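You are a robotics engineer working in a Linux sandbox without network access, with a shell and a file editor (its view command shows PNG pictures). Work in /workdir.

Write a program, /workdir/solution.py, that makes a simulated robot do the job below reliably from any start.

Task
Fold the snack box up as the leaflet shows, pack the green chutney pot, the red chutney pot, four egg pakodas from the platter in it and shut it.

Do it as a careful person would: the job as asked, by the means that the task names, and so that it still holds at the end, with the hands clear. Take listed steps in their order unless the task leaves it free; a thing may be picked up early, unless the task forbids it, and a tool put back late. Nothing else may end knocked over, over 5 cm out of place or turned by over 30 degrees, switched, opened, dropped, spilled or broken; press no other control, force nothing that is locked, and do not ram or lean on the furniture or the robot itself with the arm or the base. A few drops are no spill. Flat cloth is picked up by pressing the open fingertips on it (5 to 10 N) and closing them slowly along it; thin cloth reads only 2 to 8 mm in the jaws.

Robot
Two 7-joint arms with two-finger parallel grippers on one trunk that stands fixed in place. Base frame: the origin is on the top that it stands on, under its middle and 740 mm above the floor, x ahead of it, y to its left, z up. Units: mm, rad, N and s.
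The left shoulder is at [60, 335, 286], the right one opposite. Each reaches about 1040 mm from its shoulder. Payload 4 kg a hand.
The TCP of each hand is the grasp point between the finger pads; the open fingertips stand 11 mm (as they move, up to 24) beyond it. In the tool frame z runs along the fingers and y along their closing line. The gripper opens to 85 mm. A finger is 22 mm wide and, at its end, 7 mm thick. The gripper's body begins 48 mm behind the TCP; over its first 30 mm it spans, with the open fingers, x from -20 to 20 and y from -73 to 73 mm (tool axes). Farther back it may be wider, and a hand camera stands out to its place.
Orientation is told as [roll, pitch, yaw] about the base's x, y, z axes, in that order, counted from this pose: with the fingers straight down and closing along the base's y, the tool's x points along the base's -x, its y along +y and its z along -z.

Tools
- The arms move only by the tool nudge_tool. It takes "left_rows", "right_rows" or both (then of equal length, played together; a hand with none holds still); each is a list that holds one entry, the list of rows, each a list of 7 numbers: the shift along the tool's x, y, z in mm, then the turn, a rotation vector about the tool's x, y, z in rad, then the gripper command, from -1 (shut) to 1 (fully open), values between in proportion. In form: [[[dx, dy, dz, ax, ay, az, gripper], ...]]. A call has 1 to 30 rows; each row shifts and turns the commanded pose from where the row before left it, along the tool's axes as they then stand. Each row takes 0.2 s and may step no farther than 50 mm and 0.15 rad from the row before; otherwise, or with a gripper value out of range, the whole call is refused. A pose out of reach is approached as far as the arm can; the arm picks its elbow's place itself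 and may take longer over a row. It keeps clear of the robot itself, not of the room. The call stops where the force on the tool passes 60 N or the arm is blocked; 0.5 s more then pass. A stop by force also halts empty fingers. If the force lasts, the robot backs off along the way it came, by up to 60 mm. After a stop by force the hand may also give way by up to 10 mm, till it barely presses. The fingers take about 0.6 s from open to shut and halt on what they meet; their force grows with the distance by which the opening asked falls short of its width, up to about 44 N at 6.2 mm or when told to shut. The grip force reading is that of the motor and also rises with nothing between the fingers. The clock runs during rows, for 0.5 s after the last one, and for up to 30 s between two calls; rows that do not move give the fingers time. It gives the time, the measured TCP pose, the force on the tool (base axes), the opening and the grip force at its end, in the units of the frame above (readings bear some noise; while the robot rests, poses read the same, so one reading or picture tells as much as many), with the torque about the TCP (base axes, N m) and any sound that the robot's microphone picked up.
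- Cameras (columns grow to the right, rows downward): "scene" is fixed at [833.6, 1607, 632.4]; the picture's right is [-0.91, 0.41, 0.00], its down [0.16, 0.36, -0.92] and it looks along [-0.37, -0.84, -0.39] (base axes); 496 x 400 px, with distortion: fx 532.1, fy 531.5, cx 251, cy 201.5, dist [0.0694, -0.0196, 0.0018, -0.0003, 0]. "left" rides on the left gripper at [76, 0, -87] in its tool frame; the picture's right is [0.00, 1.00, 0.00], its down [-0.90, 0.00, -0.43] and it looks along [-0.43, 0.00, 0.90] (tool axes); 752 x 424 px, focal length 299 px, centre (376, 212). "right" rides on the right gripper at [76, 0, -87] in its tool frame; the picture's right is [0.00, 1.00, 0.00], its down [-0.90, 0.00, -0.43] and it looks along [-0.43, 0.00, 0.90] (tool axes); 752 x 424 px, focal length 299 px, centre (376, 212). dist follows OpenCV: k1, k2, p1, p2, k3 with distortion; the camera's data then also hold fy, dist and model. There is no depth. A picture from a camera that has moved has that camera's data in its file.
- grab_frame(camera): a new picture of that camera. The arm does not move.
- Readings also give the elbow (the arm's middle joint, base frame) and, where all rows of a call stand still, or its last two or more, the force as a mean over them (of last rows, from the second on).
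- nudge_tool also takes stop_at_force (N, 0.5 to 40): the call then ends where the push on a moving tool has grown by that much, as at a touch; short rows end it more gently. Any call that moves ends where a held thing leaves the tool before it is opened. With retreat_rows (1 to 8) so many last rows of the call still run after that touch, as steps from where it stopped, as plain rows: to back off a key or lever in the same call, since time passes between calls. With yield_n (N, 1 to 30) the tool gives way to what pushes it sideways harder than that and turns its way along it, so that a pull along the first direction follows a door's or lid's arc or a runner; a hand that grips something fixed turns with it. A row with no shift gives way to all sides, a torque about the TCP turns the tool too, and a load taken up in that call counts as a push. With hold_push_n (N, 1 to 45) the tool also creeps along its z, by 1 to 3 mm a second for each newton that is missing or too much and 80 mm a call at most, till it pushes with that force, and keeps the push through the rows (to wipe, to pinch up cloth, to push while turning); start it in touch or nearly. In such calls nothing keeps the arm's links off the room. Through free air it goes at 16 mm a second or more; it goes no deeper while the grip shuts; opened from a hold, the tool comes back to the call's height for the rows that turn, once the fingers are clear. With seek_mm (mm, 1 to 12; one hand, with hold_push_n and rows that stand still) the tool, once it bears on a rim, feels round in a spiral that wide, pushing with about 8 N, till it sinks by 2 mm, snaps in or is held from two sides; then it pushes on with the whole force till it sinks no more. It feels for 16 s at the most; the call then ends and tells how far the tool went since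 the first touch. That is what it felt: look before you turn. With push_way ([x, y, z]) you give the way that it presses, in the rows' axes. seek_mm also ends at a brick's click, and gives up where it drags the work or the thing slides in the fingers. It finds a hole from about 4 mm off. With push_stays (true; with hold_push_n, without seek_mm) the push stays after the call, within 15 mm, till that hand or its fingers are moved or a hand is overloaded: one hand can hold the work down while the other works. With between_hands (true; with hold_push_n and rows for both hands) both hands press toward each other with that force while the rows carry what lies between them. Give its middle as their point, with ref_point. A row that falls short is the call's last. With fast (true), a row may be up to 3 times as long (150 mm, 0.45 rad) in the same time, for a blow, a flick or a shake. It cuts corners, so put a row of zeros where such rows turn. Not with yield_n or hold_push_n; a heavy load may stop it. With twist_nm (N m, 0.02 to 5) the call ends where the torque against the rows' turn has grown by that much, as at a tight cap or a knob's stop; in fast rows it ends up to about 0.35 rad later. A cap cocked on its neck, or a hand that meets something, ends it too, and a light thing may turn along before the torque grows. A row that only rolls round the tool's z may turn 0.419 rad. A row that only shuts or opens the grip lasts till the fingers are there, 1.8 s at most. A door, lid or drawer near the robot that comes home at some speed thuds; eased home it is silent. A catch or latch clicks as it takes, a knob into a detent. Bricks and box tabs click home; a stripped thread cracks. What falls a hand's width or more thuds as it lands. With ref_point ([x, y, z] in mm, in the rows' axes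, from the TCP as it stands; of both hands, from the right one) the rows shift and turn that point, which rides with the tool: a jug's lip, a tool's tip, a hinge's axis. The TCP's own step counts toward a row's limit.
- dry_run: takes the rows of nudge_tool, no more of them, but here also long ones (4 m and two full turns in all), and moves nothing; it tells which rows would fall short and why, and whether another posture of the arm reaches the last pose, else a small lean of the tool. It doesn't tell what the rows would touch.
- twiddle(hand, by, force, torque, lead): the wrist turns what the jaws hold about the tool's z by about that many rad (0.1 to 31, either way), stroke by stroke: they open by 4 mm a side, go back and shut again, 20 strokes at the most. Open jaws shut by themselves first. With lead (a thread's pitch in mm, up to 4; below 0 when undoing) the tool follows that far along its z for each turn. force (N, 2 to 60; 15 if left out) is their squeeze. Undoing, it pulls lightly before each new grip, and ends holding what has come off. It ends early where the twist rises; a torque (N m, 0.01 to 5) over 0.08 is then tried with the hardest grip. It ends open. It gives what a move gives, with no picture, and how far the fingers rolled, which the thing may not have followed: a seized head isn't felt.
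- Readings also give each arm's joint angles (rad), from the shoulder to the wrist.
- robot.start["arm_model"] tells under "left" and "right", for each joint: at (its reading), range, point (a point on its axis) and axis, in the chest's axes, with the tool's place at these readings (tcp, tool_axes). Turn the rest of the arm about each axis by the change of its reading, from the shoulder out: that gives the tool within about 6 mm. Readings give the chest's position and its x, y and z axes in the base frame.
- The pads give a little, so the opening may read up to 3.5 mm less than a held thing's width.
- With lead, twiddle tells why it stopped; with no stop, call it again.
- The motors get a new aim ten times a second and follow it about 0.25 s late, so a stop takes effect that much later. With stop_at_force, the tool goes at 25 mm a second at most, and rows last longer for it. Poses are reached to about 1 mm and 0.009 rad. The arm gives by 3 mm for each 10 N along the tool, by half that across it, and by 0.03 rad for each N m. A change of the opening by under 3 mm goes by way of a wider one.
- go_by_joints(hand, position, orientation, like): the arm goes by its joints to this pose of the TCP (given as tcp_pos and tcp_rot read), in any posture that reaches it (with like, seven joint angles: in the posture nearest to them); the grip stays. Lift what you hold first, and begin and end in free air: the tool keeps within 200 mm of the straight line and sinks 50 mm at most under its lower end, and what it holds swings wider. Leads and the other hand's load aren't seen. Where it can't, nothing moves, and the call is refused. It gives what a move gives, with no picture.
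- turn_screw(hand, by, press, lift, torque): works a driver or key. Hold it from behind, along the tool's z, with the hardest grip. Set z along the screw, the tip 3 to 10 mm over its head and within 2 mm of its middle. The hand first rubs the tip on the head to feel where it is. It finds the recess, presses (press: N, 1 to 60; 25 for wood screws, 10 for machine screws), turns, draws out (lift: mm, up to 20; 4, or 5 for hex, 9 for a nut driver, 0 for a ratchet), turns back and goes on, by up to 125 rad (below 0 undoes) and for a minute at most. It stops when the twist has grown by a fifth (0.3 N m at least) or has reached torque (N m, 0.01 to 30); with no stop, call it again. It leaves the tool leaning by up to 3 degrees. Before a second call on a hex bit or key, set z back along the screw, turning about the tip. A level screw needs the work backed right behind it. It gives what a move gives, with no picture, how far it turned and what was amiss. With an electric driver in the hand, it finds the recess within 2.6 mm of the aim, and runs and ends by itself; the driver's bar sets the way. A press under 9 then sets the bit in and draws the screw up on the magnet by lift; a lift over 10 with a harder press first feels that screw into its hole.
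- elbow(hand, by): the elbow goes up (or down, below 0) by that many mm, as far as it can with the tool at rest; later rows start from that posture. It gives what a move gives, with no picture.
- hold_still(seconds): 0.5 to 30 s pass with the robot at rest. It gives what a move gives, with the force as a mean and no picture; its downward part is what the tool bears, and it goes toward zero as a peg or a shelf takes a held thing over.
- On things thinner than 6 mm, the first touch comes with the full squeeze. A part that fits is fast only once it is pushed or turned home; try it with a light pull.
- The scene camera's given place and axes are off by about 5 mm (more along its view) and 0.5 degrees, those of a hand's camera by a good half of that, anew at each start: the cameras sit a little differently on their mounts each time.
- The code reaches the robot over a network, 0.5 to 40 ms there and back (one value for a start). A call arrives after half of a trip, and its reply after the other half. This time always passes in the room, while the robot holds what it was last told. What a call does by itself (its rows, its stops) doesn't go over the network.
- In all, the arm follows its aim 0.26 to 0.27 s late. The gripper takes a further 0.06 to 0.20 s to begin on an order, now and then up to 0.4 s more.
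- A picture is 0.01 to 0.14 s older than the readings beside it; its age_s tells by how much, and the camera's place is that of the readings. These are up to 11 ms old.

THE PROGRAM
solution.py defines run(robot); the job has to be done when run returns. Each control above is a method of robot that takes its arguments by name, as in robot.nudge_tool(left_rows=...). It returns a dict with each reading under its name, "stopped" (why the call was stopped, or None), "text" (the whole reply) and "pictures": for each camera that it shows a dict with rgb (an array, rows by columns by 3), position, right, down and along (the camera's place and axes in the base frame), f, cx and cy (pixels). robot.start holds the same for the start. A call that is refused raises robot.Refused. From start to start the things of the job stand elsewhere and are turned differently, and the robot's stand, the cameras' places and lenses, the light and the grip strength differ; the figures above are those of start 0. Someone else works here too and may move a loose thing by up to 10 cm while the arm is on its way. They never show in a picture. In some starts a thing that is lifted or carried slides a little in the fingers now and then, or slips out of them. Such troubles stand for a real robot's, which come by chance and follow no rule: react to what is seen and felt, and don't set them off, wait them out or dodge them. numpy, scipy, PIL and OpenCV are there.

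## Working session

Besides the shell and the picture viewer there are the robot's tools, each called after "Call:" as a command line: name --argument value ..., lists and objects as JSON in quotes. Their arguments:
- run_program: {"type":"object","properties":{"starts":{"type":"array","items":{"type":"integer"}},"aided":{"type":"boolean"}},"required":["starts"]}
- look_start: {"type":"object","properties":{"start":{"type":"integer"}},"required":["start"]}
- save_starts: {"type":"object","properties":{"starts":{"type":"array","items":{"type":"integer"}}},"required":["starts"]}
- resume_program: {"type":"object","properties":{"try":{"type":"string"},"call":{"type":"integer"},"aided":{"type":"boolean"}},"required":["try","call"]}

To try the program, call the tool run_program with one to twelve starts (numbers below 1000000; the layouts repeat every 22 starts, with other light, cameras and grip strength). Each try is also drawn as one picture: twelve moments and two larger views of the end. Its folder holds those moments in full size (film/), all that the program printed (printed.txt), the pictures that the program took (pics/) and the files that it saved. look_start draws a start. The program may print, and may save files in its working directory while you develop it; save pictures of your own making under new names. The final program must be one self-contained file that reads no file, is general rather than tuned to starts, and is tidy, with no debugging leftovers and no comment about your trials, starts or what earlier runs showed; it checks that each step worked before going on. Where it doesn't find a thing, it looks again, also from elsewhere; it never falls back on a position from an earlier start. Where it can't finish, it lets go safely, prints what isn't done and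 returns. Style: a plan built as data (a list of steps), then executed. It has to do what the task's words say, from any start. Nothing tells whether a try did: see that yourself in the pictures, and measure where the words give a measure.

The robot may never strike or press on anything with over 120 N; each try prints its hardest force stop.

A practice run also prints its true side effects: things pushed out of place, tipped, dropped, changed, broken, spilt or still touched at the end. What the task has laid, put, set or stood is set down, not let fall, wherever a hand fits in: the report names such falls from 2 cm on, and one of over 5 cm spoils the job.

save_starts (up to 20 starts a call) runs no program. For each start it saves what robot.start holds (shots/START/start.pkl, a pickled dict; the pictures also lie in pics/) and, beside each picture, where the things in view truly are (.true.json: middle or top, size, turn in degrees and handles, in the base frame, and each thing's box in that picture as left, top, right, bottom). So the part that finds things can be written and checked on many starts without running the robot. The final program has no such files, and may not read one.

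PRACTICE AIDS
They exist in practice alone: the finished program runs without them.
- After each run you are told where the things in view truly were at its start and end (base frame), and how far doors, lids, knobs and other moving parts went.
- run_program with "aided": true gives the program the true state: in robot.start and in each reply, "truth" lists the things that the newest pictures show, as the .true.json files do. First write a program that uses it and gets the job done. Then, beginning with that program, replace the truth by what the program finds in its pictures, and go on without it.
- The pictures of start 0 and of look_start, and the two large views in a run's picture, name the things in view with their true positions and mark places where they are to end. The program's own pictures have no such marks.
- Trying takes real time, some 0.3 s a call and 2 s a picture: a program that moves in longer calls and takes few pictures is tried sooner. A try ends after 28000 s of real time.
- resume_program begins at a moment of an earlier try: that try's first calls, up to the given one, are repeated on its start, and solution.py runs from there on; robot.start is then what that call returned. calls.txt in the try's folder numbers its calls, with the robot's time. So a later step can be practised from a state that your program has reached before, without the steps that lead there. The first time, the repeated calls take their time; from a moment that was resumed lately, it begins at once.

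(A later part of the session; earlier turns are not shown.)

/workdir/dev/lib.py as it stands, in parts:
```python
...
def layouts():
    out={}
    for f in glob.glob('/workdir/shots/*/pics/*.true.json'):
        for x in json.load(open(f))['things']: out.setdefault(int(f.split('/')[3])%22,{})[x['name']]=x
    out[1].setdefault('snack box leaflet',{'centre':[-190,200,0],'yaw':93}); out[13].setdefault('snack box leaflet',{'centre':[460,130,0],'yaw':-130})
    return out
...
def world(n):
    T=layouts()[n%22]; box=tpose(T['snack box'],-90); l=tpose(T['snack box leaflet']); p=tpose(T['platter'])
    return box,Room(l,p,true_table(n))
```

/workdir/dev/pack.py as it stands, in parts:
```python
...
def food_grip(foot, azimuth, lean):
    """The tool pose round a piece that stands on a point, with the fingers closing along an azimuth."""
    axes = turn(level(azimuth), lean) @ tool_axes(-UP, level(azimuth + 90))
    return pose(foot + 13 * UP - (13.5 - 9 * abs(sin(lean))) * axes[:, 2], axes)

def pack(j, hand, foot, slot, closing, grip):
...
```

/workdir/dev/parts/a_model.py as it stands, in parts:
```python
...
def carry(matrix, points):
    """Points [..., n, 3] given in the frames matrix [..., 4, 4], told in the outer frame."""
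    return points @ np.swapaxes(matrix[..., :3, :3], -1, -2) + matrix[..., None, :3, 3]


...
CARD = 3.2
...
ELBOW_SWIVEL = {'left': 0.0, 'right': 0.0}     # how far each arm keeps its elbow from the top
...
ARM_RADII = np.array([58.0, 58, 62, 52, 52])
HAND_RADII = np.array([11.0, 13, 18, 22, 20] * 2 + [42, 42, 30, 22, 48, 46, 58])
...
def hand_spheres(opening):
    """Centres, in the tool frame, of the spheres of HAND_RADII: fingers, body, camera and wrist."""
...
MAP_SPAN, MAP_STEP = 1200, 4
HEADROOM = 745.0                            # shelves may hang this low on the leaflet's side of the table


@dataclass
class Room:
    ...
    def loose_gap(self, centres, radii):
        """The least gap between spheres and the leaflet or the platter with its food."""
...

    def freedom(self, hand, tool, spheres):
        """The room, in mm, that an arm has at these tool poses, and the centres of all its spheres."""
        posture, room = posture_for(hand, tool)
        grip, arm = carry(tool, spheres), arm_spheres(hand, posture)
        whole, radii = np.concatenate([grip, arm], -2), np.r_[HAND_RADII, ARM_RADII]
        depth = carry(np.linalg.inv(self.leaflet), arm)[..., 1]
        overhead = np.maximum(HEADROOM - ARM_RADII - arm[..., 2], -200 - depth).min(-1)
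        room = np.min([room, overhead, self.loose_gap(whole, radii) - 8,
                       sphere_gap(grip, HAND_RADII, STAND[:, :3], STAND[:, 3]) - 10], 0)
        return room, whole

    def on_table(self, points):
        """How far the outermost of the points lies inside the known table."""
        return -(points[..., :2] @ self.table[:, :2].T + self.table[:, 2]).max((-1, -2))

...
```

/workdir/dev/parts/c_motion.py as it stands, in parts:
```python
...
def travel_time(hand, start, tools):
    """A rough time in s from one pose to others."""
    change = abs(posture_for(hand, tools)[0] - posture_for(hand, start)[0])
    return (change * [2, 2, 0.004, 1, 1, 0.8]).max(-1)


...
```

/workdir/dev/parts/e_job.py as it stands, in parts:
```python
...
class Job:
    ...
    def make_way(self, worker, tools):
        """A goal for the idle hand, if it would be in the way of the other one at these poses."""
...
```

```bash
cd /workdir; cat dev/parts/e_job.py; cat /tmp/pack.py
```

```text
# ---------------------------------------------------------------- the job

def hovering(tool, opening):
    """The pose straight above, with the fingertips over the walls."""
    tip = tool[2, 3] + fingertip(opening) * tool[2, 2] - tip_reach(tool[:3, :3], UP, opening)
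    return shifted(tool, max(0, HOVER - tip) * UP)


def underlay(*names):
    """Points that must lie on the table for work on these panels."""
    outlines = [PANELS[name].outline for name in names]
    return np.vstack([outline.mean(0) + 0.7 * (outline - outline.mean(0)) for outline in outlines])


def flap_stroke(name, corners, states, held, force, places, **more):
    work = flap_choices(name, corners, places).clear_of(states, family(name))
    return Stroke(work, holding_choices(held).clear_of(states), force, np.cross(PANELS[name].out, UP),
                  sweep=card_points(states[0], family(name)), support=underlay(held, name), **more)


def fold_stroke(name, angles, until, held, places, dwell=0.0):
    states = [angles, {**angles, name: 90}, {**angles, name: min(until, 150)}]
    corners = folding_corners(PANELS[name].width, angles.get(name, 0), until)
    return flap_stroke(name, corners, states, held, 38, places, peak=-5, dwell=dwell)


def nudge_stroke(name, angles):
    """Presses a standing side wall home."""
    corners = [(22, 64), (22, 38), (8, 38), (-5, 38), (-5, 38), (16, 38), (18, 64)]
    return flap_stroke(name, corners, [angles], 'floor', 25, (-54, -27, 0, 27, 54))


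def ear_stroke(name, angles, until, dwell=8.0):
    states = [angles, {**angles, name: 90}]
    work = ear_choices(name, angles, until, 84 if 'front' in name else 90).clear_of(states, {name, PANELS[name].parent})
    return Stroke(work, holding_choices().clear_of(states), 20, peak=-6, dwell=dwell)


def front_stroke(angles):
    states = [angles, {**angles, 'inner wall': 50}, {**angles, 'front wall': 90, 'inner wall': 50}]
    work = flap_choices('inner wall', front_corners(), (-20, 0, 20)).clear_of(states, family('front wall'))
    return Stroke(work, holding_choices().clear_of(states), 35, -V, peak=-5, dwell=3)


def roll_stroke(angles):
    states = [angles, {**angles, 'front wall': 90, 'wall top': 45, 'inner wall': 45}]
    return Stroke(roll_choices().clear_of([angles], family('front wall')), holding_choices().clear_of(states), 25)


class Job:
    def __init__(self, robot):
        self.robot, self.arms = robot, Arms(robot)
        self.rng = np.random.default_rng(0)
        self.room = self.box = None
        self.angles = {}

    def travel(self, goals, openings=None):
        arms = self.arms
        arms.settle()
        starts = {hand: arms.tool(hand) for hand in HANDS}
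        openings = {**arms.opening, **(openings or {})}
        widest = {hand: max(openings[hand], arms.opening[hand]) for hand in HANDS}
        route = plan_route(self.room, self.box, self.angles, starts, goals, widest, self.rng)
        arms.follow(route, openings, stride=75, swing=0.3, fast=True)

    def let_go(self):
        """Lifts a hand that holds the box down."""
        arms = self.arms
        for hand, seat in list(arms.pressing.items()):
            del arms.pressing[hand]
            goal = shifted(hovering(seat, arms.opening[hand]), 8 * UP)
            for path in ([shifted(seat, 14 * UP), goal], [goal]):
                arms.settle()
                if arms.tool(hand)[2, 3] < goal[2, 3] - 8:
                    arms.follow({hand: path})

    def effort(self, hand, tools):
        """What it costs to get to some poses; a hand that presses there already is best left."""
        seat = self.arms.pressing.get(hand, self.arms.tool(hand))
        stays = abs(tools - seat)[:, :3].max(1) @ [40, 40, 40, 1] < 6
        return np.where(stays, -3, 1.5 * travel_time(hand, seat, tools))

    def choose(self, stroke):
        pick = stroke.best(self.room, self.box, self.effort)
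        if pick is None or pick.room < -6:
            raise Trouble('the hands have no room there')
        return pick

    def make_way(self, worker, tools):
        """A goal for the idle hand, if it would be in the way of the other one at these poses."""
        arms, idle = self.arms, other(worker)
        bodies = self.room.freedom(worker, tools, hand_spheres(FULL_OPENING))[1].reshape(-1, 3)
        radii = np.tile(BODY_RADII, len(tools))
        toward = self.box[:3, 3] - SHOULDER[idle]
        azimuths = np.degrees(np.arctan2(toward[1], toward[0])) + np.arange(-90, 91, 15)
        spots = np.array([arms.tool(idle)] + [
            pose(SHOULDER[idle] * [1, 1, 0] + reach * level(azimuth) + height * UP, tool_axes(-UP, level(azimuth + roll)))
            for azimuth, reach, height, roll in product(azimuths, (300, 400, 500, 600), (180, 330), (-70, 0, 70))])
        free, body = self.room.freedom(idle, spots, hand_spheres(arms.opening[idle]))
        apart = sphere_gap(body, BODY_RADII, bodies, radii)
        apart = np.minimum(apart, card_gap(carry(np.linalg.inv(self.box), body), BODY_RADII, self.angles) + 15)
        if apart[0] > 25 and spots[0, 2, 3] > 110:
            return {}
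        inside = self.room.on_table(spots[:, None, :3, 3])
        scores = np.minimum(np.min([free, apart - 25, inside + 150], 0), 15) - 3 * travel_time(idle, spots[0], spots)
        return {idle: spots[1 + scores[1:].argmax()]}

    def slide(self, hand, grip, places):
        """Pinches a wall and leads the box through some places."""
        arms = self.arms
        self.let_go()
        goals = {hand: hovering(self.box @ grip[0], PINCH_OPENING), **self.make_way(hand, places[::3] @ grip[1])}
        self.travel(goals, {hand: PINCH_OPENING})
        arms.follow({hand: self.box @ grip[[0, 1, 1]]})
        arms.follow({hand: self.box @ grip[[1, 1, 1]]}, {hand: 0})
        if not 1 < arms.width(hand) < 14:
            raise Trouble('the fingers have missed the wall')
        arms.follow({hand: shifted(places[1:], 1.5 * UP) @ grip[1]}, carrying=True)
        self.box = flat_pose(*flat_place(arms.tool(hand) @ np.linalg.inv(grip[1])))
        arms.follow({hand: self.box @ grip[[1, 1, 1, 1, 0]]}, {hand: [0, 18, 18, 18, 18]})

    def move_for(self, strokes):
        """Slides the box to where the hands have room for the first stroke, and if it can be for the next ones."""
        slides = Slides(self.room, self.box, self.angles, 26)
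        node = slides.best_for(strokes)
        if node is None:
            raise Trouble('there is no place for the box where the hands have room')
        for leg in slides.legs_to(node):
            self.slide(*leg)

    def get_ready(self, stroke):
        """Picks hands and stances for a stroke and takes the hands there."""
        pick = self.choose(stroke)
        worker, holder = pick.hand, other(pick.hand)
        openings = {worker: stroke.work.openings[0]}
        goals = {worker: hovering(self.box @ stroke.work.paths[pick.work, 0], openings[worker])}
        if stroke.hold:
            seat = self.box @ stroke.hold.paths[pick.hold, 0]
            if holder not in self.arms.pressing or self.effort(holder, seat[None])[0] >= 0:
                openings[holder] = stroke.hold.openings[0]
                goals[holder] = hovering(seat, openings[holder])
        if holder in goals or not stroke.hold:
            self.let_go()
        if not stroke.hold:
            goals.update(self.make_way(worker, self.box @ stroke.work.keys[pick.work]))
        self.travel(goals, openings)
        return pick

    def hold_down(self, stroke, pick):
        arms, holder = self.arms, other(pick.hand)
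        if holder not in arms.pressing:
            arms.settle()
            seat = self.box @ stroke.hold.paths[pick.hold, 0]
            arms.follow({holder: [shifted(seat, rise * UP) for rise in (12, 4, -2)]})
            arms.pressing[holder] = seat
        if abs(arms.force(holder)[2] - stroke.force) > 0.15 * stroke.force:
            arms.press(holder, stroke.force)
        if arms.force(holder)[2] < 0.6 * stroke.force:
            raise Trouble('the holding hand finds nothing to press on')

    def perform(self, stroke):
        pick = self.get_ready(stroke)
        self.hold_down(stroke, pick)
        hand, path, openings = pick.hand, self.box @ stroke.work.paths[pick.work], stroke.work.openings
        self.arms.follow({hand: path[:stroke.peak]}, {hand: openings[:stroke.peak]})
        if stroke.peak:
            if not openings.any():
                self.push_home(hand)
            if stroke.dwell:
                self.arms.wait(stroke.dwell)
            self.arms.follow({hand: path[stroke.peak:]}, {hand: openings[stroke.peak:]})
        return pick

    def push_home(self, hand):
        """Makes up for the arm's give, till the fingertip stands where it was sent."""
        arms, tip = self.arms, fingertip(0) * UP[None]
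        wanted = carry(arms.aim[hand], tip)[0]
        for _ in range(3):
            missing = wanted - carry(arms.tool(hand), tip)[0]
            if np.linalg.norm(missing) < 1.8 or np.linalg.norm(arms.force(hand)) > 28:
                break
            arms.follow({hand: [shifted(arms.aim[hand], 1.3 * missing)]})
CARRY_HEIGHT = 72.0     # how high the food is lifted on its way
PATTERNS = {90: [(u, v) for u in (-54, -3, 46) for v in (-34, 34)], 0: [(u, v) for v in (-52, 0, 50) for u in (-36, 32)]}

def food_grip(foot, azimuth, lean):
    """The tool pose round a piece that stands on a point, with the fingers closing along an azimuth."""
    axes = turn(level(azimuth), lean) @ tool_axes(-UP, level(azimuth + 90))
    return pose(foot + 13 * UP - (13.5 - 9 * abs(sin(lean))) * axes[:, 2], axes)

def pack(j, hand, foot, slot, closing, grip):
    a = j.arms
    away = Room(j.room.leaflet, flat_pose(2000., 2000., 0.), j.room.table)
    best = None
    for lean, flip in product((0, 12, -12, 24, -24), (0, 180)):
        put = j.box @ food_grip(np.r_[slot, CARD], closing + flip, lean)
        takes = np.array([food_grip(foot, az, lean) for az in range(0, 360, 15)])
        free = np.minimum(away.freedom(hand, takes, hand_spheres(62))[0], min(15, away.freedom(hand, put, hand_spheres(54))[0]))
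        scores = free - 0.5 * abs(lean) - travel_time(hand, put, takes) - travel_time(hand, a.tool(hand), takes)
        if best is None or scores.max() > best[0]: best = scores.max(), takes[scores.argmax()], put
    _, take, put = best
    j.travel({hand: shifted(take, 62 * UP), **j.make_way(hand, np.array([take, put]))}, {hand: 62})
    a.follow({hand: [shifted(take, 20 * UP), take, take]})
    a.follow({hand: [take] * 4}, {hand: grip}); print('grip', a.width(hand), a.reading[hand + '_finger_force'])
    a.follow({hand: [shifted(take, r * UP) for r in (10, 35, 65)]}, carrying=True)
    a.wait(1); print('load', a.force(hand))
    j.travel({hand: shifted(put, CARRY_HEIGHT * UP)})
    a.follow({hand: [shifted(put, r * UP) for r in (30, 10, 5)]}, carrying=True)
    print(a.play({hand: [shifted(put, r * UP) for r in (2, -1, -4)]}, stop_at_force=2.5), (a.tool(hand) - put)[:3, 3])
    a.settle(); at = a.tool(hand); w = a.width(hand) + 10
    a.follow({hand: [at, at, at, shifted(at, 20 * UP), shifted(at, CARRY_HEIGHT * UP)]}, {hand: w})
```

```bash
cd /workdir; cp /tmp/lid.py /tmp/pack.py dev/; cat /tmp/lid.py; cat dev/aid.py dev/lib.py; ls runs | tail -8; ls runs/052*
```

```text
def lid_point(wall, lid, along, depth=0.0):
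    """Distance from the back wall's crease and height of a point on the lid's outer face."""
    frame = panel_frames({'back wall': wall, 'lid': lid})['lid']
    u, _, z = carry(frame, np.array([[-145 - along, 0, depth]]))[0]
    return -91.4 - u, z

def raising_corners():
    corners = [(234, 62), (234, 30), (234, 10), (234, -1), (229, -2), (222, -3.5)]
    for angle, radius in zip(np.arange(0, 49, 3), np.linspace(219, 213, 17)):
        corners.append((radius * cos(angle), radius * sin(angle) - 2))
    for wall, drop in ((28, 4), (38, 9), (48, 14), (58, 18)):
        d, z = lid_point(wall, 34, 173.6)
        corners.append((d - 2, z - drop))
    corners += [lid_point(wall, lid, 152) for wall, lid in ((68, 34), (78, 34), (88, 34), (91, 34))]
    corners += [lid_point(wall, lid, 152) for wall, lid in ((80, 28), (68, 24))]
    return corners + [(95, 195), (120, 195), (120, 250)]

def raise_stroke(angles):
    states = [{**angles, 'back wall': wall, 'lid': lid} for wall, lid in ((0, 0), (90, 0), (90, 36))]
    work = flap_choices('back wall', raising_corners(), (-20, 0, 20))
    return Stroke(work, holding_choices().clear_of(states), 35, V, peak=-5, dwell=10)

def rim_choices():
    """The shut fingertips press on the outer part of the front wall's top, out of the lid's way."""
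    paths, costs = [], []
    for v, lean, tilt, side in product((0, -30, 30, -55, 55), (0, -15, 15, -28, 28), (10, 20), (1, -1)):
        axes = turn(V, tilt) @ tool_axes(-cos(lean) * UP - sin(lean) * V, side * U)
        paths.append([tip_pose([95, v, 55 + 7 * abs(sin(lean))], axes)])
        costs.append(0.15 * abs(lean) + 0.03 * abs(v))
    return Choices(np.array(paths), np.zeros(1), np.array(costs))

def raise_stroke(angles):
    states = [{**angles, 'back wall': wall, 'lid': lid} for wall, lid in ((0, 0), (90, 0), (90, 36))]
    work = flap_choices('back wall', raising_corners(), (-20, 0, 20))
    return Stroke(work, rim_choices().clear_of(states, {'left wall', 'right wall', *family('front wall'), 'left front ear', 'right front ear'}), 35, V, peak=-5, dwell=10)

def raising_corners():
    corners = [(234, 62), (234, 30), (234, 10), (234, -1), (229, -2), (222, -3.5)]
    corners += [(218 * cos(angle), 218 * sin(angle) - 2) for angle in (*range(0, 22, 3), 14, 8)]
    corners += [(226, 24), (236, 20), (236, 5), (226, 5)]
    corners += [(217 * cos(angle), 217 * sin(angle) - 12) for angle in range(5, 86, 5)]
    corners += [lid_point(wall, lid, 152) for wall, lid in ((72, 26), (80, 26), (88, 28), (91, 32))]
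    corners += [lid_point(wall, lid, 152) for wall, lid in ((80, 24), (64, 20))]
    return corners + [(80, 195), (110, 195), (110, 250)]

def raising_choices(light=1.6):
    """The fingers pinch a wing near the lid's hinge and lift by it, so that the back wall's crease gives first.
    The pinch is light enough for the wing to turn in it."""
    #          back wall, lid, tool's tilt, rise, opening
    moments = [(0, 0, 0, rise, opening) for rise, opening in ((45, 30), (15, 30), (0, 30), (0, 30), (0, light), (0, light), (0, light), (0, light))]
    moments += [(wall, -wall / 9, wall / 3, 0, light) for wall in range(6, 91, 6)]
    moments += [(wall, -wall / 9, wall / 3, 0, light) for wall in (78, 66, 54)]
    moments += [(54, -6, 18, 0, 30), (54, -6, 18, 0, 30), (54, -6, 18, 20, 30), (54, -6, 18, 50, 30)]
    paths, costs = [], []
    for sv, start, side in product((1, -1), (0, -10, 10), (1, -1)):
        path = []
        for wall, lid, tilt, rise, _ in moments:
            frame = panel_frames({'back wall': wall, 'lid': lid})['lid']
            axes = turn(V, tilt + start) @ tool_axes(-UP, side * U)
            pivot = carry(frame, np.array([[-215, 81.5 * sv, 32 + rise]]))[0]
            path.append(tip_pose(pivot + 14 * axes[:, 2], axes))
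        paths.append(path)
        costs.append(0.3 * abs(start))
    return Choices(np.array(paths), np.array([moment[4] for moment in moments], float), np.array(costs))

RIM={'left wall', 'right wall', *family('front wall'), 'left front ear', 'right front ear'}
def raise_stroke(angles):
    states = [{**angles, 'back wall': wall, 'lid': lid} for wall, lid in ((0, 0), (90, 0))]
    return Stroke(raising_choices(), rim_choices().clear_of(states, RIM), 30, peak=-7, dwell=10)

def shutting_choices():
    """The shut fingers come under the lid's edge from behind, lead it up and over and press it home."""
    paths, costs = [], []
    for v, tilt, lean, side in product((0, -25, 25), (15, 25), (0, -12, 12, -24, 24), (1, -1)):
        axes = turn(-V, tilt) @ tool_axes(-cos(lean) * UP - sin(lean) * V, side * U)
        down, ahead = turn(-V, tilt) @ -UP, turn(-V, tilt) @ U
        tips = []
        for wall in np.linspace(16, 82 - tilt, 10):
            edge = carry(panel_frames({'back wall': wall, 'lid': wall / 9})['lid'], np.array([[-318.6, v, 0]]))[0]
            tips.append(edge + (26 - wall / 10 - tip_reach(axes, down)) * down - FINGER_HALF_WIDTH * ahead)
        tips = [tips[0] + [-24, 0, 90], tips[0] + [-12, 0, 0]] + tips
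        for wall, lid, along in [(76, 9, 152), (84, 9, 152)] + [(89, lid, 152 - lid / 3) for lid in range(12, 94, 4)]:
            frame = panel_frames({'back wall': wall, 'lid': lid})['lid']
            tips.append(carry(frame, np.array([[-145 - along, v, 0]]))[0] - tip_reach(axes, frame[:3, 2]) * frame[:3, 2])
        tips += [tips[-1] + rise * UP for rise in (6, 20, 50)]
        paths.append([tip_pose(tip, axes) for tip in tips])
        costs.append(0.15 * abs(lean) + 0.03 * abs(v) + 0.1 * tilt)
    return Choices(np.array(paths), np.zeros(len(paths[0])), np.array(costs))

def shut_stroke(angles):
    states = [{**angles, 'back wall': 90, 'lid': lid} for lid in (30, 50, 70, 88)]
    return Stroke(shutting_choices(), rim_choices().clear_of(states[:2], RIM), 25, peak=-3, dwell=10)

def raising_choices():
    """The fingers pinch a wing near the lid's hinge and lift by it, so that the back wall's crease gives first.
    The lid lags behind, and toward the end the wing turns in the pinch."""
    #          back wall, rise, opening
    moments = [(0, rise, opening) for rise, opening in ((45, 30), (15, 30), (0, 30), (0, 30), (0, 0), (0, 0), (0, 0))]
    moments += [(wall, 0, 0) for wall in (*range(6, 85, 6), 89, 76, 64, 52)]
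    moments += [(52, rise, 30) for rise in (0, 0, 20, 50)]
    paths, costs = [], []
    for sv, start, side in product((1, -1), (-5, -18), (1, -1)):
        path, top = [], 0
        for wall, rise, _ in moments:
            top = max(top, wall)
            frame = panel_frames({'back wall': wall, 'lid': -top / 15})['lid']
            axes = turn(V, start + 0.4 * wall) @ tool_axes(-UP, side * U)
            pivot = carry(frame, np.array([[-215, 81.5 * sv, 32 + rise]]))[0]
            path.append(tip_pose(pivot + 14 * axes[:, 2], axes))
        paths.append(path)
        costs.append(0.1 * abs(start))
    return Choices(np.array(paths), np.array([moment[2] for moment in moments], float), np.array(costs))

def raise_stroke(angles):
    states = [{**angles, 'back wall': wall, 'lid': lid} for wall, lid in ((0, 0), (90, -10))]
    return Stroke(raising_choices(), holding_choices().clear_of(states), 25, peak=-7, dwell=8)

def tucking_choices():
    """The shut fingers' inner lower corner stands just over the front wall and just inside it."""
    paths, costs = [], []
    for v, lean, side in product((0, -30, 30), (0, -12, 12, -24, 24), (1, -1)):
        axes = turn(V, 12) @ tool_axes(-cos(lean) * UP - sin(lean) * V, side * U)
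        paths.append([tip_pose([77 + tip_reach(axes, U), v, 58 + tip_reach(axes, UP)], axes)])
        costs.append(0.2 * abs(lean) + 0.03 * abs(v))
    return Choices(np.array(paths), np.zeros(1), np.array(costs))

def shut_stroke(angles):
    return Stroke(shutting_choices(), tucking_choices(), 0)

def shutting_choices():
    """The shut fingers come under the lid's edge from behind and lead it up. They bear on it near its hinge while
    the wings go in, which keeps the back wall upright, and press it home."""
    paths, costs = [], []
    for v, tilt, lean, side in product((0, -25, 25), (15, 25), (0, -12, 12, -24, 24), (1, -1)):
        axes = turn(-V, tilt) @ tool_axes(-cos(lean) * UP - sin(lean) * V, side * U)
        down, ahead = turn(-V, tilt) @ -UP, turn(-V, tilt) @ U
        tips = []
        for wall in np.linspace(16, 82 - tilt, 10):
            edge = carry(panel_frames({'back wall': wall, 'lid': wall / 9})['lid'], np.array([[-318.6, v, 0]]))[0]
            tips.append(edge + (28 - wall / 10 - tip_reach(axes, down)) * down - FINGER_HALF_WIDTH * ahead)
        tips = [tips[0] + [-36, 0, 90], tips[0] + [-18, 0, 0]] + tips
        for wall, lid, along in [(72, 8, 148), (80, 10, 135), (86, 14, 112), (89, 19, 92)] + [
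                (89, lid, min(60 + lid, 128)) for lid in range(24, 94, 4)]:
            frame = panel_frames({'back wall': wall, 'lid': lid})['lid']
            tips.append(carry(frame, np.array([[-145 - along, v, 0]]))[0] - tip_reach(axes, frame[:3, 2]) * frame[:3, 2])
        tips += [tips[-1] + rise * UP for rise in (8, 20, 50)]
        paths.append([tip_pose(tip, axes) for tip in tips])
        costs.append(0.15 * abs(lean) + 0.03 * abs(v) + 0.1 * tilt)
    return Choices(np.array(paths), np.zeros(len(paths[0])), np.array(costs))

def tucking_choices():
    """The shut fingers press on the front wall's top, back off, and push the lid's flap in over that wall."""
    paths, costs = [], []
    for v, lean, side in product((0, -30, 30), (0, -12, 12, -24, 24), (1, -1)):
        axes = turn(V, 15) @ tool_axes(-cos(lean) * UP - sin(lean) * V, side * U)
        tuck = np.array([77 + tip_reach(axes, U), v, 58 + tip_reach(axes, UP)])
        tips = [[95, v, 55 + 7 * abs(sin(lean))]] + [tuck + [u, 0, z] for u, z in (
            (9, 6), (50, 14), (32, 12), (20, 8), (10, 4), (0, 0), (12, 4), (50, 25))]
        paths.append([tip_pose(np.array(tip), axes) for tip in tips])
        costs.append(0.2 * abs(lean) + 0.03 * abs(v))
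    return Choices(np.array(paths), np.zeros(len(paths[0])), np.array(costs))

def shut_stroke(angles):
    return Stroke(shutting_choices(), tucking_choices(), 20)
exec(open('/workdir/dev/lib.py').read())
T0=time.time()
class Spy:
    """logs calls"""
    def __init__(s,robot): s.r=robot; s.start=robot.start; s.Refused=robot.Refused; s.job=None; s.n=0; s.quiet=False; s.truth={}; s.np=0
    def __getattr__(s,k):
        f=getattr(s.r,k)
        def g(**kw):
            r=f(**kw); s.n+=1
            if k=='grab_frame':
                s.np+=1; p=r['pictures'][kw['camera']]
                cv2.imwrite(f"p{s.np:02d}_{kw['camera']}.png",p['rgb'][:,:,::-1]); pickle.dump({**p,'truth':r.get('truth'),'reading':{a:b for a,b in r.items() if a not in('pictures','truth')}},open(f"p{s.np:02d}_{kw['camera']}.pkl",'wb'))
                t=r.get('truth') or []; s.seen=t['things'] if isinstance(t,dict) else t
                for x in s.seen: s.truth[x['name']]=x
            elif k!='dry_run':
                pickle.dump({a:b for a,b in r.items() if a!='pictures'},open('log.pkl','ab'))
                odd=[l[:140] for l in r['text'].split('\n') if l and not l.startswith(('left_','right_','clock','chest','left joints','right joints','stopped'))]
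                if not s.quiet or odd or r['stopped']:
                    o=f"#{s.n} t{r['clock']:.0f}"
                    B=s.job.box if s.job is not None and s.job.box is not None else np.eye(4)
                    for h in HANDS:
                        if h+'_rows' in kw or kw.get('hand')==h or k=='hold_still' or (s.job and h in s.job.arms.pressing):
                            R=Rotation.from_euler('xyz',r[h+'_tcp_rot']).as_matrix()@DOWN_POSE
                            tp=carry(np.linalg.inv(B),(np.array(r[h+'_tcp_pos'])+R[:,2]*fingertip(r[h+'_opening']))[None])[0]
                            F=B[:3,:3].T@r[h+'_ft_force']
                            o+=f" | {h[0].upper()} {tp[0]:.0f},{tp[1]:.0f},{tp[2]:.0f} F{F[0]:.0f},{F[1]:.0f},{F[2]:.0f} w{r[h+'_opening']:.0f} de{np.linalg.norm(arm_spheres(h,posture_for(h,pose(r[h+'_tcp_pos'],R))[0])[2]-r[h+'_elbow']):.0f}"
                    print(o,(r['stopped'] or '')[:100],*odd)
            return r
        return g
def truth_box(spy):
    """box pose from hinge pivots and axes"""
    b=spy.truth['snack box']; M=tpose(b,-90); A=[np.zeros(2)]; Bp=[b['centre'][:2]]
    ang=truth_angles(spy); F=panel_frames(ang)
    for x in spy.seen:
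        n=x['name'][10:].replace('side','wall').replace('lid wing','wing').replace('lid front flap','lid flap')
        if n in('left wall','right wall','front wall','back wall','lid','lid flap','inner wall') and 'pivot' in x:
            A.append(carry(F[n],PANELS[n].hinge[None])[0,:2]); Bp.append(x['pivot'][:2])
    A=np.array(A); Bp=np.array(Bp,float)
    if len(A)>2 and np.abs(carry(M,np.c_[A,0*A[:,0]])[:,:2]-Bp).max()<8:
        a=A-A.mean(0); c=Bp-Bp.mean(0); h=np.degrees(np.arctan2((a[:,0]*c[:,1]-a[:,1]*c[:,0]).sum(),(a*c).sum()))
        t=Bp.mean(0)-turn(UP,h)[:2,:2]@A.mean(0); M=flat_pose(*t,h)
    return M
def truth_angles(spy):
    return {k[10:].replace('side','wall').replace('lid wing','wing').replace('lid front flap','lid flap'):x['now'] for k,x in spy.truth.items() if 'now' in x}
def start_job(robot,n):
    spy=Spy(robot)
    spy.extra=0
    if 'left_tcp_pos' not in robot.start or 'right_tcp_pos' not in robot.start: spy.start=spy.hold_still(seconds=0.5); spy.extra=1
    ELBOW_SWIVEL['right']=-78. if spy.start['right_joint angles'][1]<0 and n%22 not in(1,4,9) else 0.
    j=Job(spy); spy.job=j; j.box,j.room=world(n)
    return j,spy
def peek(j,cam,tag=''):
    spy=j.robot; spy.grab_frame(camera=cam); old=j.box
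    if any(x['name']=='snack box' for x in spy.seen): j.box=truth_box(spy)
    d=np.linalg.inv(old)@j.box; a=truth_angles(spy); ch={k:round(v) for k,v in a.items() if abs(v-j.angles.get(k,0))>1.5}
    j.angles.update(a)
    keep(j)
    if getattr(spy,"mute",0): return
    print(f'>> {tag} #{spy.n} moved {d[0,3]:.1f},{d[1,3]:.1f},{heading_of(d):.1f} tilt',spy.truth.get('snack box',{}).get('tilt'),ch,f'[{time.time()-T0:.0f}s]')
def home(j):
    for h in HANDS:
        t=j.arms.tool(h); p=t[:3,3].copy(); d=p-SHOULDER[h]; az=np.degrees(np.arctan2(d[1],d[0]))
        if h=='right':
            j.arms.follow({h:[shifted(t,[-40,40,330-p[2]])]}); az=75; p=SHOULDER[h]+500*level(az); p[2]=330
        j.arms.raise_elbow(h,pose(p,tool_axes(-UP,level(az))))

def restore(j,run,call):
    """state from an earlier run's pickled job state"""
    st=pickle.load(open(f'/workdir/runs/{run}/state_{call}.pkl','rb'))
    j.box,j.angles=st['box'],st['angles']; a=j.arms; a.aim,a.opening,a.pressing=st['aim'],st['opening'],st['pressing']; ELBOW_SWIVEL.update(st['swivel']); j.robot.truth=st['truth']; j.robot.n=call+j.robot.extra
    for k,v in st.get('more',{}).items(): setattr(j,k,v)
def keep(j):
    a=j.arms; pickle.dump(dict(box=j.box,angles=j.angles,aim=a.aim,opening=a.opening,pressing=a.pressing,swivel=dict(ELBOW_SWIVEL),truth=j.robot.truth),open(f'state_{j.robot.n}.pkl','wb'))
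def stepwise(j,stroke,cuts,cam='scene'):
    pick=j.get_ready(stroke)
    if stroke.hold: j.hold_down(stroke,pick)
    hand,path,op=pick.hand,j.box@stroke.work.paths[pick.work],stroke.work.openings
    for a,b in zip([0]+cuts,cuts+[len(path)]):
        s=j.arms.play({hand:path[a:b]},{hand:op[a:b]}); peek(j,cam if cam!='hand' else hand,f'upto {b}')
    return pick
def brief(j,names=('front wall','wall top','inner wall','left wall','right wall','left front ear','right front ear')):
    vis={x['name'] for x in j.robot.seen}
    print('',' '.join(f"{''.join(w[0] for w in n.split())}={j.angles.get(n,0):.1f}" for n in names))
def free_stance(j,hand,point,stances,opening=0):
    a=j.arms; best=None
    for ax in stances:
        T=j.box@tip_pose(np.array(point,float)+tip_reach(ax,UP)*UP,ax,opening)
        f,b=j.room.freedom(hand,T,hand_spheres(opening)); f2,b2=j.room.freedom(other(hand),a.tool(other(hand)),hand_spheres(a.width(other(hand))))
        g=min(f,sphere_gap(b,BODY_RADII,b2,BODY_RADII),15)-travel_time(hand,a.tool(hand),T)
        if best is None or g>best[0]: best=(g,T)
    return best[1]

LID=('left back ear','right back ear','back wall','lid','left wing','right wing','lid flap','left wall','right wall')
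def look(j,tag='',names=LID,cam='scene'):
    old=j.box; j.robot.mute=1; peek(j,cam); d=np.linalg.inv(old)@j.box
    vis={x['name'][10:].replace('side','wall').replace('lid wing','wing').replace('lid front flap','lid flap') for x in j.robot.seen}
    print(f"@{j.robot.n} {tag} d{d[0,3]:.0f},{d[1,3]:.0f},{heading_of(d):.1f} tilt{j.robot.truth.get('snack box',{}).get('tilt')}",' '.join(f"{''.join(w[0] for w in n.split()) if n!='left wing' and n!='right wing' else n[0]+'wg'}={j.angles.get(n,0):.0f}" for n in names if n in vis))
import glob,pickle,json,time,sys,os
_src=''.join(open(f).read() for f in sorted(glob.glob('/workdir/dev/parts/*.py')))
open('/tmp/built_%d.py'%os.getuid(),'w').write(_src)
exec(compile(_src,'/tmp/built_%d.py'%os.getuid(),'exec'))
np.set_printoptions(precision=1,suppress=True,linewidth=200)
def truths(n):
    T={}
    for f in glob.glob(f'/workdir/shots/{n}/pics/*.true.json'):
        for x in json.load(open(f))['things']: T[x['name']]=x
    return T
def tpose(x,dy=0): return flat_pose(*x['centre'][:2],x['yaw']+dy)
def layouts():
    out={}
    for f in glob.glob('/workdir/shots/*/pics/*.true.json'):
        for x in json.load(open(f))['things']: out.setdefault(int(f.split('/')[3])%22,{})[x['name']]=x
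    out[1].setdefault('snack box leaflet',{'centre':[-190,200,0],'yaw':93}); out[13].setdefault('snack box leaflet',{'centre':[460,130,0],'yaw':-130})
    return out
def true_table(n):
    r=np.sqrt(.5); n%=22
    if n==1: return np.array([[1,0,-310],[-1,0,-470],[0,-1,-452],[0,1,-900.]])
    if n==4: return np.array([[1,0,-700],[-1,0,-62],[0,1,-428],[0,-1,-900.]])
    if n==9: return np.array([[1,0,-650],[-1,0,-122],[0,1,-376],[0,-1,-900.]])
    return np.array([[-r,r,-275],[r,-r,-480],[r,r,-940],[-r,-r,-200.]])
def world(n):
    T=layouts()[n%22]; box=tpose(T['snack box'],-90); l=tpose(T['snack box leaflet']); p=tpose(T['platter'])
    return box,Room(l,p,true_table(n))
045_start8
046_start8
047_start8
048_start8
049_start8
050_start8
051_start8
052_start8
calls.txt
film
film.png
log.pkl
pics
printed.txt
solution.py
```

View /workdir/runs/052_start8/film.png

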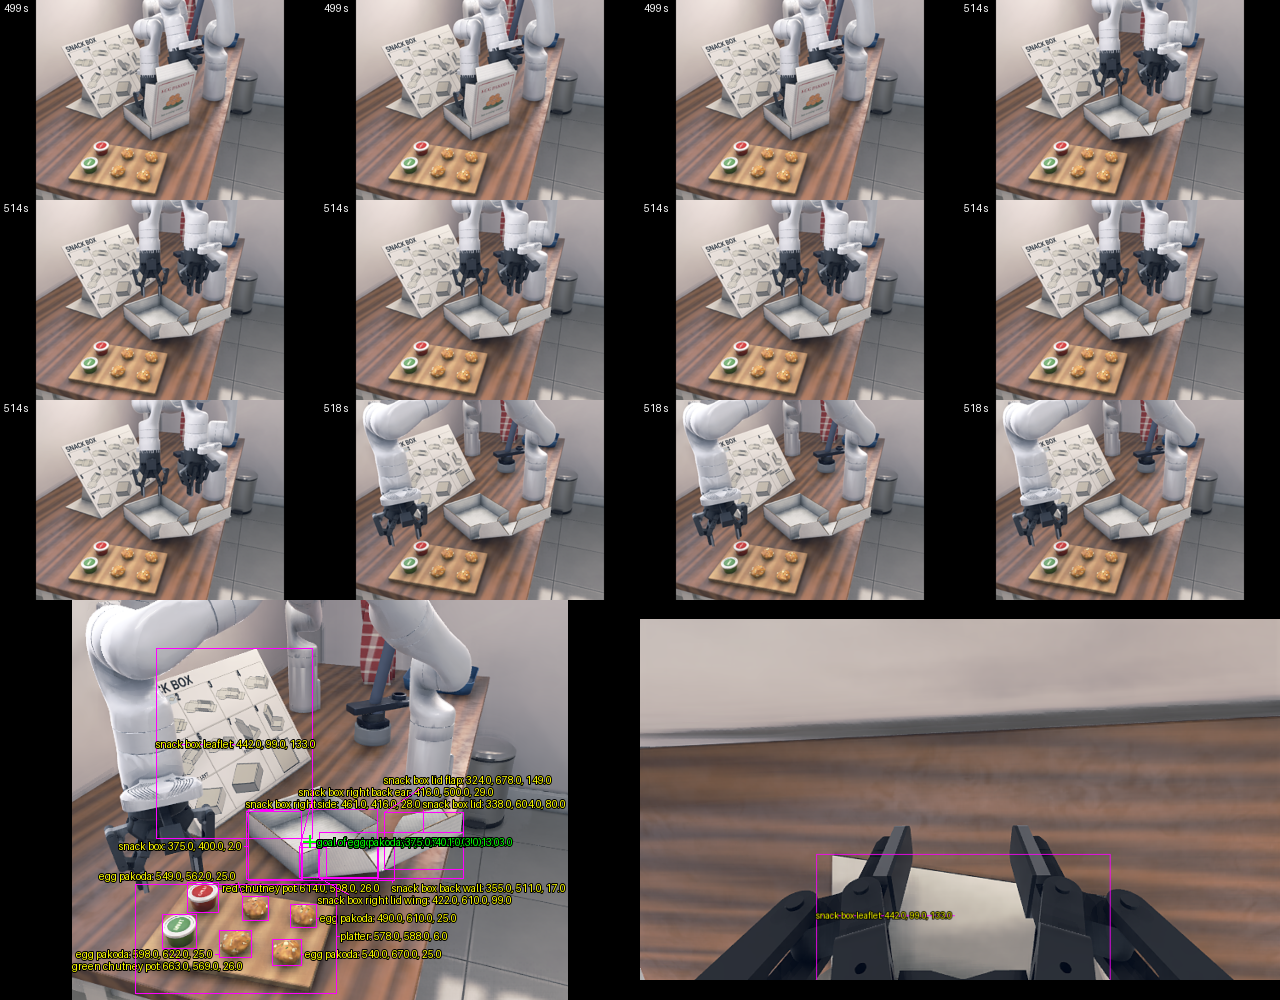

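```bash
cd /workdir; cat runs/052_start8/printed.txt | head -40; ls runs/052_start8/film; tail -3 runs/052_start8/calls.txt | cut -c1-400
```

```text
#240 t518 | L -101,306,96 F-1,-1,-1 w62 de41 | R 500,135,192 F-4,0,-0 w50 de11 stopped in row 14 (right hand): the force on the tool passed its limit at 78 N (the readings are fro stops so far: 1, the hardest at 78 N
Traceback (most recent call last):
  File "solution.py", line 7, in run
    pack(j,'left',np.r_[it,12.],slot,90,g)
    ~~~~^^^^^^^^^^^^^^^^^^^^^^^^^^^^^^^^^^
  File "<string>", line 20, in pack
  File "/tmp/built_1000.py", line 954, in travel
    arms.follow(route, openings, stride=75, swing=0.3, fast=True)
    ~~~~~~~~~~~^^^^^^^^^^^^^^^^^^^^^^^^^^^^^^^^^^^^^^^^^^^^^^^^^^
  File "/tmp/built_1000.py", line 676, in follow
    raise Trouble(f'the arm stopped: {stopped}')
<run_path>.Trouble: the arm stopped: stopped in row 14 (right hand): the force on the tool passed its limit at 78 N (the readings are from after the stop); the commanded pose is now the measured one
00_499s.png
01_499s.png
02_499s.png
03_514s.png
04_514s.png
05_514s.png
06_514s.png
07_514s.png
08_514s.png
09_518s.png
10_518s.png
11_518s.png
238 514.0 s nudge_tool
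239 514.0 s grab_frame
240 518.4 s nudge_tool
```

```bash
cd /workdir; cat > /tmp/q.py <<'E'
exec(open('/workdir/dev/lib.py').read())
L=layouts()
for n in sorted(L):
    T=L[n]; l=T['snack box leaflet']; p=T['platter']; b=T['snack box']
    st=lambda c:(round((c[0]+c[1])/2**.5),round((c[0]-c[1])/2**.5))
    print(n,'leaf',np.round(l['centre'][:2]),st(l['centre']),round(l['yaw']),'plat',np.round(p['centre'][:2]),st(p['centre']),round(p['yaw']),'box',np.round(b['centre'][:2]),st(b['centre']),round(b['yaw']-90))
E
python /tmp/q.py
```

```text
0 leaf [343. 121.] (328, 157) -140 plat [600. 659.] (890, -42) 56 box [215. 420.] (449, -145) 40
1 leaf [-190  200] (7, -276) 93 plat [ 128. -188.] (-42, 223) 91 box [163. 113.] (195, 35) -96
2 leaf [450. 170.] (438, 198) -122 plat [555. 615.] (827, -42) -151 box [239. 388.] (443, -105) 58
3 leaf [353.  54.] (288, 211) -139 plat [496. 640.] (803, -102) 19 box [247. 432.] (480, -131) 71
4 leaf [ 448. -194.] (180, 454) -100 plat [266. 269.] (378, -2) -70 box [162. -58.] (74, 156) 80
5 leaf [401. 117.] (366, 201) -136 plat [636. 559.] (845, 54) 59 box [207. 420.] (443, -151) 31
6 leaf [436. 105.] (383, 234) -151 plat [523. 595.] (791, -51) 15 box [225. 421.] (457, -139) 32
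7 leaf [377. 100.] (337, 196) -138 plat [628. 501.] (798, 90) -59 box [262. 332.] (420, -49) 38
8 leaf [442.  99.] (383, 243) -145 plat [578. 588.] (824, -7) -129 box [266. 394.] (467, -91) 22
9 leaf [ 404. -194.] (148, 423) -103 plat [111. 164.] (194, -37) -99 box [  77. -162.] (-60, 169) -265
10 leaf [374.  97.] (333, 196) -139 plat [565. 568.] (801, -2) 111 box [219. 415.] (448, -139) 57
11 leaf [468. 139.] (429, 233) -151 plat [557. 655.] (857, -69) 31 box [233. 423.] (464, -134) 55
12 leaf [403.  57.] (325, 245) -143 plat [517. 624.] (807, -76) 149 box [277. 338.] (435, -43) 49
13 leaf [460 130] (417, 233) -130 plat [561. 653.] (858, -65) 65 box [234. 454.] (486, -156) 19
14 leaf [391. 127.] (366, 187) -131 plat [584. 612.] (846, -20) 48 box [255. 401.] (464, -103) 50
15 leaf [401.  65.] (330, 238) -121 plat [617. 462.] (763, 110) -121 box [278. 340.] (437, -44) 63
16 leaf [398.  86.] (342, 221) -126 plat [597. 514.] (786, 59) -30 box [262. 417.] (480, -110) 55
17 leaf [427.  74.] (354, 250) -127 plat [583. 593.] (832, -7) 38 box [265. 382.] (457, -83) 51
18 leaf [430. 186.] (436, 173) -139 plat [568. 566.] (802, 1) -130 box [221. 456.] (479, -166) 53
19 leaf [399.  73.] (334, 231) -138 plat [621. 521.] (808, 71) 25 box [233. 408.] (453, -124) 42
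20 leaf [364. 145.] (360, 155) -140 plat [487. 594.] (764, -76) -141 box [219. 440.] (466, -156) 42
21 leaf [379.  81.] (325, 211) -137 plat [554. 589.] (808, -25) 55 box [274. 423.] (493, -105) 14
```

```bash
cd /workdir; python - <<'E'
import re
p='dev/parts/a_model.py'; s=open(p).read()
s=s.replace("""        depth = carry(np.linalg.inv(self.leaflet), arm)[..., 1]
        overhead = np.maximum(HEADROOM - ARM_RADII - arm[..., 2], -200 - depth).min(-1)
        room = np.min([room, overhead, self.loose_gap(whole, radii) - 8,
""","""        overhead = np.maximum(HEADROOM - ARM_RADII - arm[..., 2], -200 - self.depth(arm)).min(-1)
        behind = (BACKROOM - HAND_RADII - self.depth(grip)).min(-1)
        room = np.min([room, overhead, behind, self.loose_gap(whole, radii) - 8,
""")
s=s.replace("""    def freedom(self, hand, tool, spheres):""","""    def depth(self, points):
        \"\"\"How far points lie behind the middle of the leaflet.\"\"\"
        return carry(np.linalg.inv(self.leaflet), points)[..., 1]

    def freedom(self, hand, tool, spheres):""")
s=s.replace("""HEADROOM = 745.0                            # shelves may hang this low on the leaflet's side of the table
""","""HEADROOM = 745.0                            # shelves may hang this low on the leaflet's side of the table
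BACKROOM = 190.0                            # and a wall may stand this near behind the leaflet's middle
""")
open(p,'w').write(s)
p='dev/parts/e_job.py'; s=open(p).read()
s=s.replace("""        inside = self.room.on_table(spots[:, None, :3, 3])
        scores = np.minimum(np.min([free, apart - 25, inside + 150], 0), 15) - 3 * travel_time(idle, spots[0], spots)
""","""        inside = np.minimum(self.room.on_table(spots[:, None, :3, 3]) + 150, -self.room.depth(spots[:, :3, 3]))
        scores = np.minimum(np.min([free, apart - 25, inside], 0), 15) - 3 * travel_time(idle, spots[0], spots)
""")
s=s.replace("(300, 400, 500, 600), (180, 330), (-70, 0, 70))","(300, 400, 500, 600), (180, 280, 380), (-70, 0, 70))")
open(p,'w').write(s)
E
cat > /tmp/t.py <<'E'
exec(open('/workdir/dev/aid.py').read()); exec(open('/tmp/lid.py').read()); exec(open('/tmp/pack.py').read())
st=pickle.load(open('/workdir/runs/051_start8/state_239.pkl','rb')); ELBOW_SWIVEL.update(st['swivel'])
class A: pass
j=Job.__new__(Job); j.box,j.room=world(8); j.box=st['box']; j.angles=st['angles']; j.angles.update({'back wall':33,'lid':-2})
a=A(); a.tool=lambda h:st['aim'][h]; a.opening=st['opening']; j.arms=a
put=j.box@food_grip(np.r_[-54,-34,CARD],90,0); take=food_grip(np.r_[663,569,12.],0,0)
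g=j.make_way('left',np.array([take,put])); print(g, st['aim'])
print(j.room.freedom('right',g['right'],hand_spheres(50))[0])
E
python /tmp/t.py
```

```text
{'right': array([[  1. ,  -0.1,  -0. , 297.9],
       [ -0.1,  -1. ,  -0. , 220.8],
       [  0. ,   0. ,  -1. , 280. ],
       [  0. ,   0. ,   0. ,   1. ]])} {'left': array([[ -0.2,   1. ,  -0. , 274.5],
       [  1. ,   0.2,   0. , 498. ],
       [  0. ,   0. ,  -1. , 160.6],
       [  0. ,   0. ,   0. ,   1. ]]), 'right': array([[ -0.3,  -0.9,   0.1, 381.1],
       [ -0.9,   0.3,   0.3, 375.5],
       [ -0.3,  -0. ,  -1. , 118.7],
       [  0. ,   0. ,   0. ,   1. ]])}
16.702058595985935
```

Call:
resume_program --try "051_start8" --call 239 --aided true

```text
start 8: the program ran to its end; ended at 602 s after 55 calls; force stops 0; side effects: none; picture: runs/053_start8/film.png
truly, at the start (base frame, mm): snack box middle [266.0, 394.0, 2.0], turned 112.0 degrees; green chutney pot middle [663.0, 569.0, 26.0], turned -129.0 degrees; snack box inside top [264.0, 394.0, 3.0], turned 112.0 degrees; red chutney pot middle [614.0, 508.0, 26.0], turned -129.0 degrees; egg pakoda middle [490.0, 610.0, 25.0], turned 121.0 degrees; egg pakoda middle [598.0, 622.0, 25.0], turned -169.0 degrees; egg pakoda middle [540.0, 670.0, 25.0], turned 51.0 degrees; egg pakoda middle [549.0, 562.0, 25.0], turned -99.0 degrees; snack box right front ear middle [334.0, 542.0, 2.0], turned to -0.0 degrees (shut 90.0, open 0.0); platter middle [578.0, 588.0, 6.0], turned -129.0 degrees; snack box inner wall middle [431.0, 459.0, 2.0], turned to -0.0 degrees (shut 90.0, open 0.0); snack box wall top middle [403.0, 449.0, 2.0], turned to -0.0 degrees (shut 90.0, open 0.0); snack box front wall middle [376.0, 438.0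, 2.0], turned to -0.0 degrees (shut 90.0, open 0.0); snack box right side middle [224.0, 499.0, 2.0], turned to 0.0 degrees (shut 90.0, open 0.0); snack box left front ear middle [416.0, 332.0, 2.0], turned to -0.0 degrees (shut 90.0, open 0.0); snack box leaflet middle [442.0, 99.0, 133.0], turned -145.0 degrees
truly, at the end (base frame, mm): snack box middle [376.0, 397.0, 2.0], turned 11.0 degrees; green chutney pot middle [332.0, 444.0, 17.0], turned -122.0 degrees; snack box inside top [375.0, 398.0, 3.0], turned 11.0 degrees; red chutney pot middle [399.0, 456.0, 17.0], turned -120.0 degrees; egg pakoda middle [410.0, 408.0, 16.0], turned -159.0 degrees; egg pakoda middle [349.0, 345.0, 16.0], turned 61.0 degrees; egg pakoda middle [419.0, 360.0, 16.0], turned -90.0 degrees; egg pakoda middle [491.0, 609.0, 25.0], turned 119.0 degrees; snack box wall top middle [393.0, 310.0, 55.0], turned to 78.5 degrees (shut 90.0, open 0.0); snack box inner wall middle [392.0, 313.0, 30.0], turned to 100.6 degrees (shut 90.0, open 0.0); snack box front wall middle [393.0, 306.0, 28.0], turned to 89.6 degrees (shut 90.0, open 0.0); snack box right side middle [461.0, 413.0, 28.0], turned to 88.6 degrees (shut 90.0, open 0.0); snack box left side middle [290.0, 380.0, 28.0], turned to 88.6 degrees (shut 90.0, open 0.0); snack box right back ear middle [415.0, 497.0, 29.0], turned to 83.9 degrees (shut 90.0, open 0.0); snack box left back ear middle [301.0, 476.0, 29.0], turned to 82.8 degrees (shut 90.0, open 0.0); snack box back wall middle [354.0, 509.0, 15.0], turned to 29.5 degrees (shut 90.0, open 0.0)
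truly, parts that move: snack box right front ear turns from 90 (shut) to 0 (open) degrees: -0 at the start, -0 to -0 on the way, -0 at the end; snack box inner wall turns from 90 (shut) to 0 (open) degrees: -0 at the start, -0 to 100.6 on the way, 100.6 at the end; snack box wall top turns from 90 (shut) to 0 (open) degrees: -0 at the start, -0 to 78.5 on the way, 78.5 at the end; snack box front wall turns from 90 (shut) to 0 (open) degrees: -0 at the start, -0 to 89.6 on the way, 89.6 at the end; snack box right side turns from 90 (shut) to 0 (open) degrees: 0 at the start, 0 to 88.6 on the way, 88.6 at the end; snack box left front ear turns from 90 (shut) to 0 (open) degrees: -0 at the start, -0 to 89.9 on the way, 89.9 at the end; snack box left lid wing turns from 90 (shut) to 0 (open) degrees: 90.4 at the start, 90.3 to 90.4 on the way, 90.3 at the end; snack box left side turns from 90 (shut) to 0 (open) degrees: 88.6 at the start, 88.6 to 88.6 on the way, 88.6 at the end
grip 46.0 8.5
load [0.3 0.7 0.5]
#247 t528 | L -55,-34,9 F0,0,0 w46 de25 stopped in row 3 (left hand): the force on the tool changed by as much as was asked; the commanded p
stopped in row 3 (left hand): the force on the tool changed by as much as was asked; the commanded pose now lies on the row's line, as far along as the tool got [0.  1.  0.4]
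grip 45.9 42.3
load [-0.8  0.4  0. ]
#256 t542 | L -53,33,9 F0,-0,0 w46 de27 stopped in row 3 (left hand): the force on the tool changed by as much as was asked; the commanded p
stopped in row 3 (left hand): the force on the tool changed by as much as was asked; the commanded pose now lies on the row's line, as far along as the tool got [-0.9 -0.7  0.4]
grip 35.7 0.1
load [-0.5  0.  -0.5]
None [ 0.5  1.1 -3.3]
grip 41.2 42.7
load [-0.4 -0.9 -1.1]
#274 t570 | L -4,35,9 F0,-0,-0 w41 de27 stopped in row 3 (left hand): the force on the tool changed by as much as was asked; the commanded p
stopped in row 3 (left hand): the force on the tool changed by as much as was asked; the commanded pose now lies on the row's line, as far along as the tool got [0.7 0.6 1.1]
grip 39.6 8.4
load [ 0.   0.  -0.7]
#283 t584 | L 47,-34,6 F-0,1,1 w40 de19 stopped in row 3 (left hand): the force on the tool changed by as much as was asked; the commanded p
stopped in row 3 (left hand): the force on the tool changed by as much as was asked; the commanded pose now lies on the row's line, as far along as the tool got [ 0.5 -0.9 -2. ]
grip 37.2 2.8
load [ 0.2 -0.5  0.6]
#292 t600 | L 45,33,7 F-0,0,-0 w37 de22 stopped in row 3 (left hand): the force on the tool changed by as much as was asked; the commanded p
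stopped in row 3 (left hand): the force on the tool changed by as much as was asked; the commanded pose now lies on the row's line, as far along as the tool got [-0.7  0.7 -0.1]
@294 packed d3,0,0.5 tilt0 lbe=83 rbe=84 bw=30 lw=89 rw=89
green chutney pot [-54.9 -33.9  17. ] 0
red chutney pot [-53.9  34.1  17. ] 0
egg pakoda [-4.7 35.8 16. ] 0
egg pakoda [ 45.5 -36.2  16. ] 0
egg pakoda [44.2 35.4 16. ] 0
egg pakoda [-186.5  153.7   25. ] 0
```

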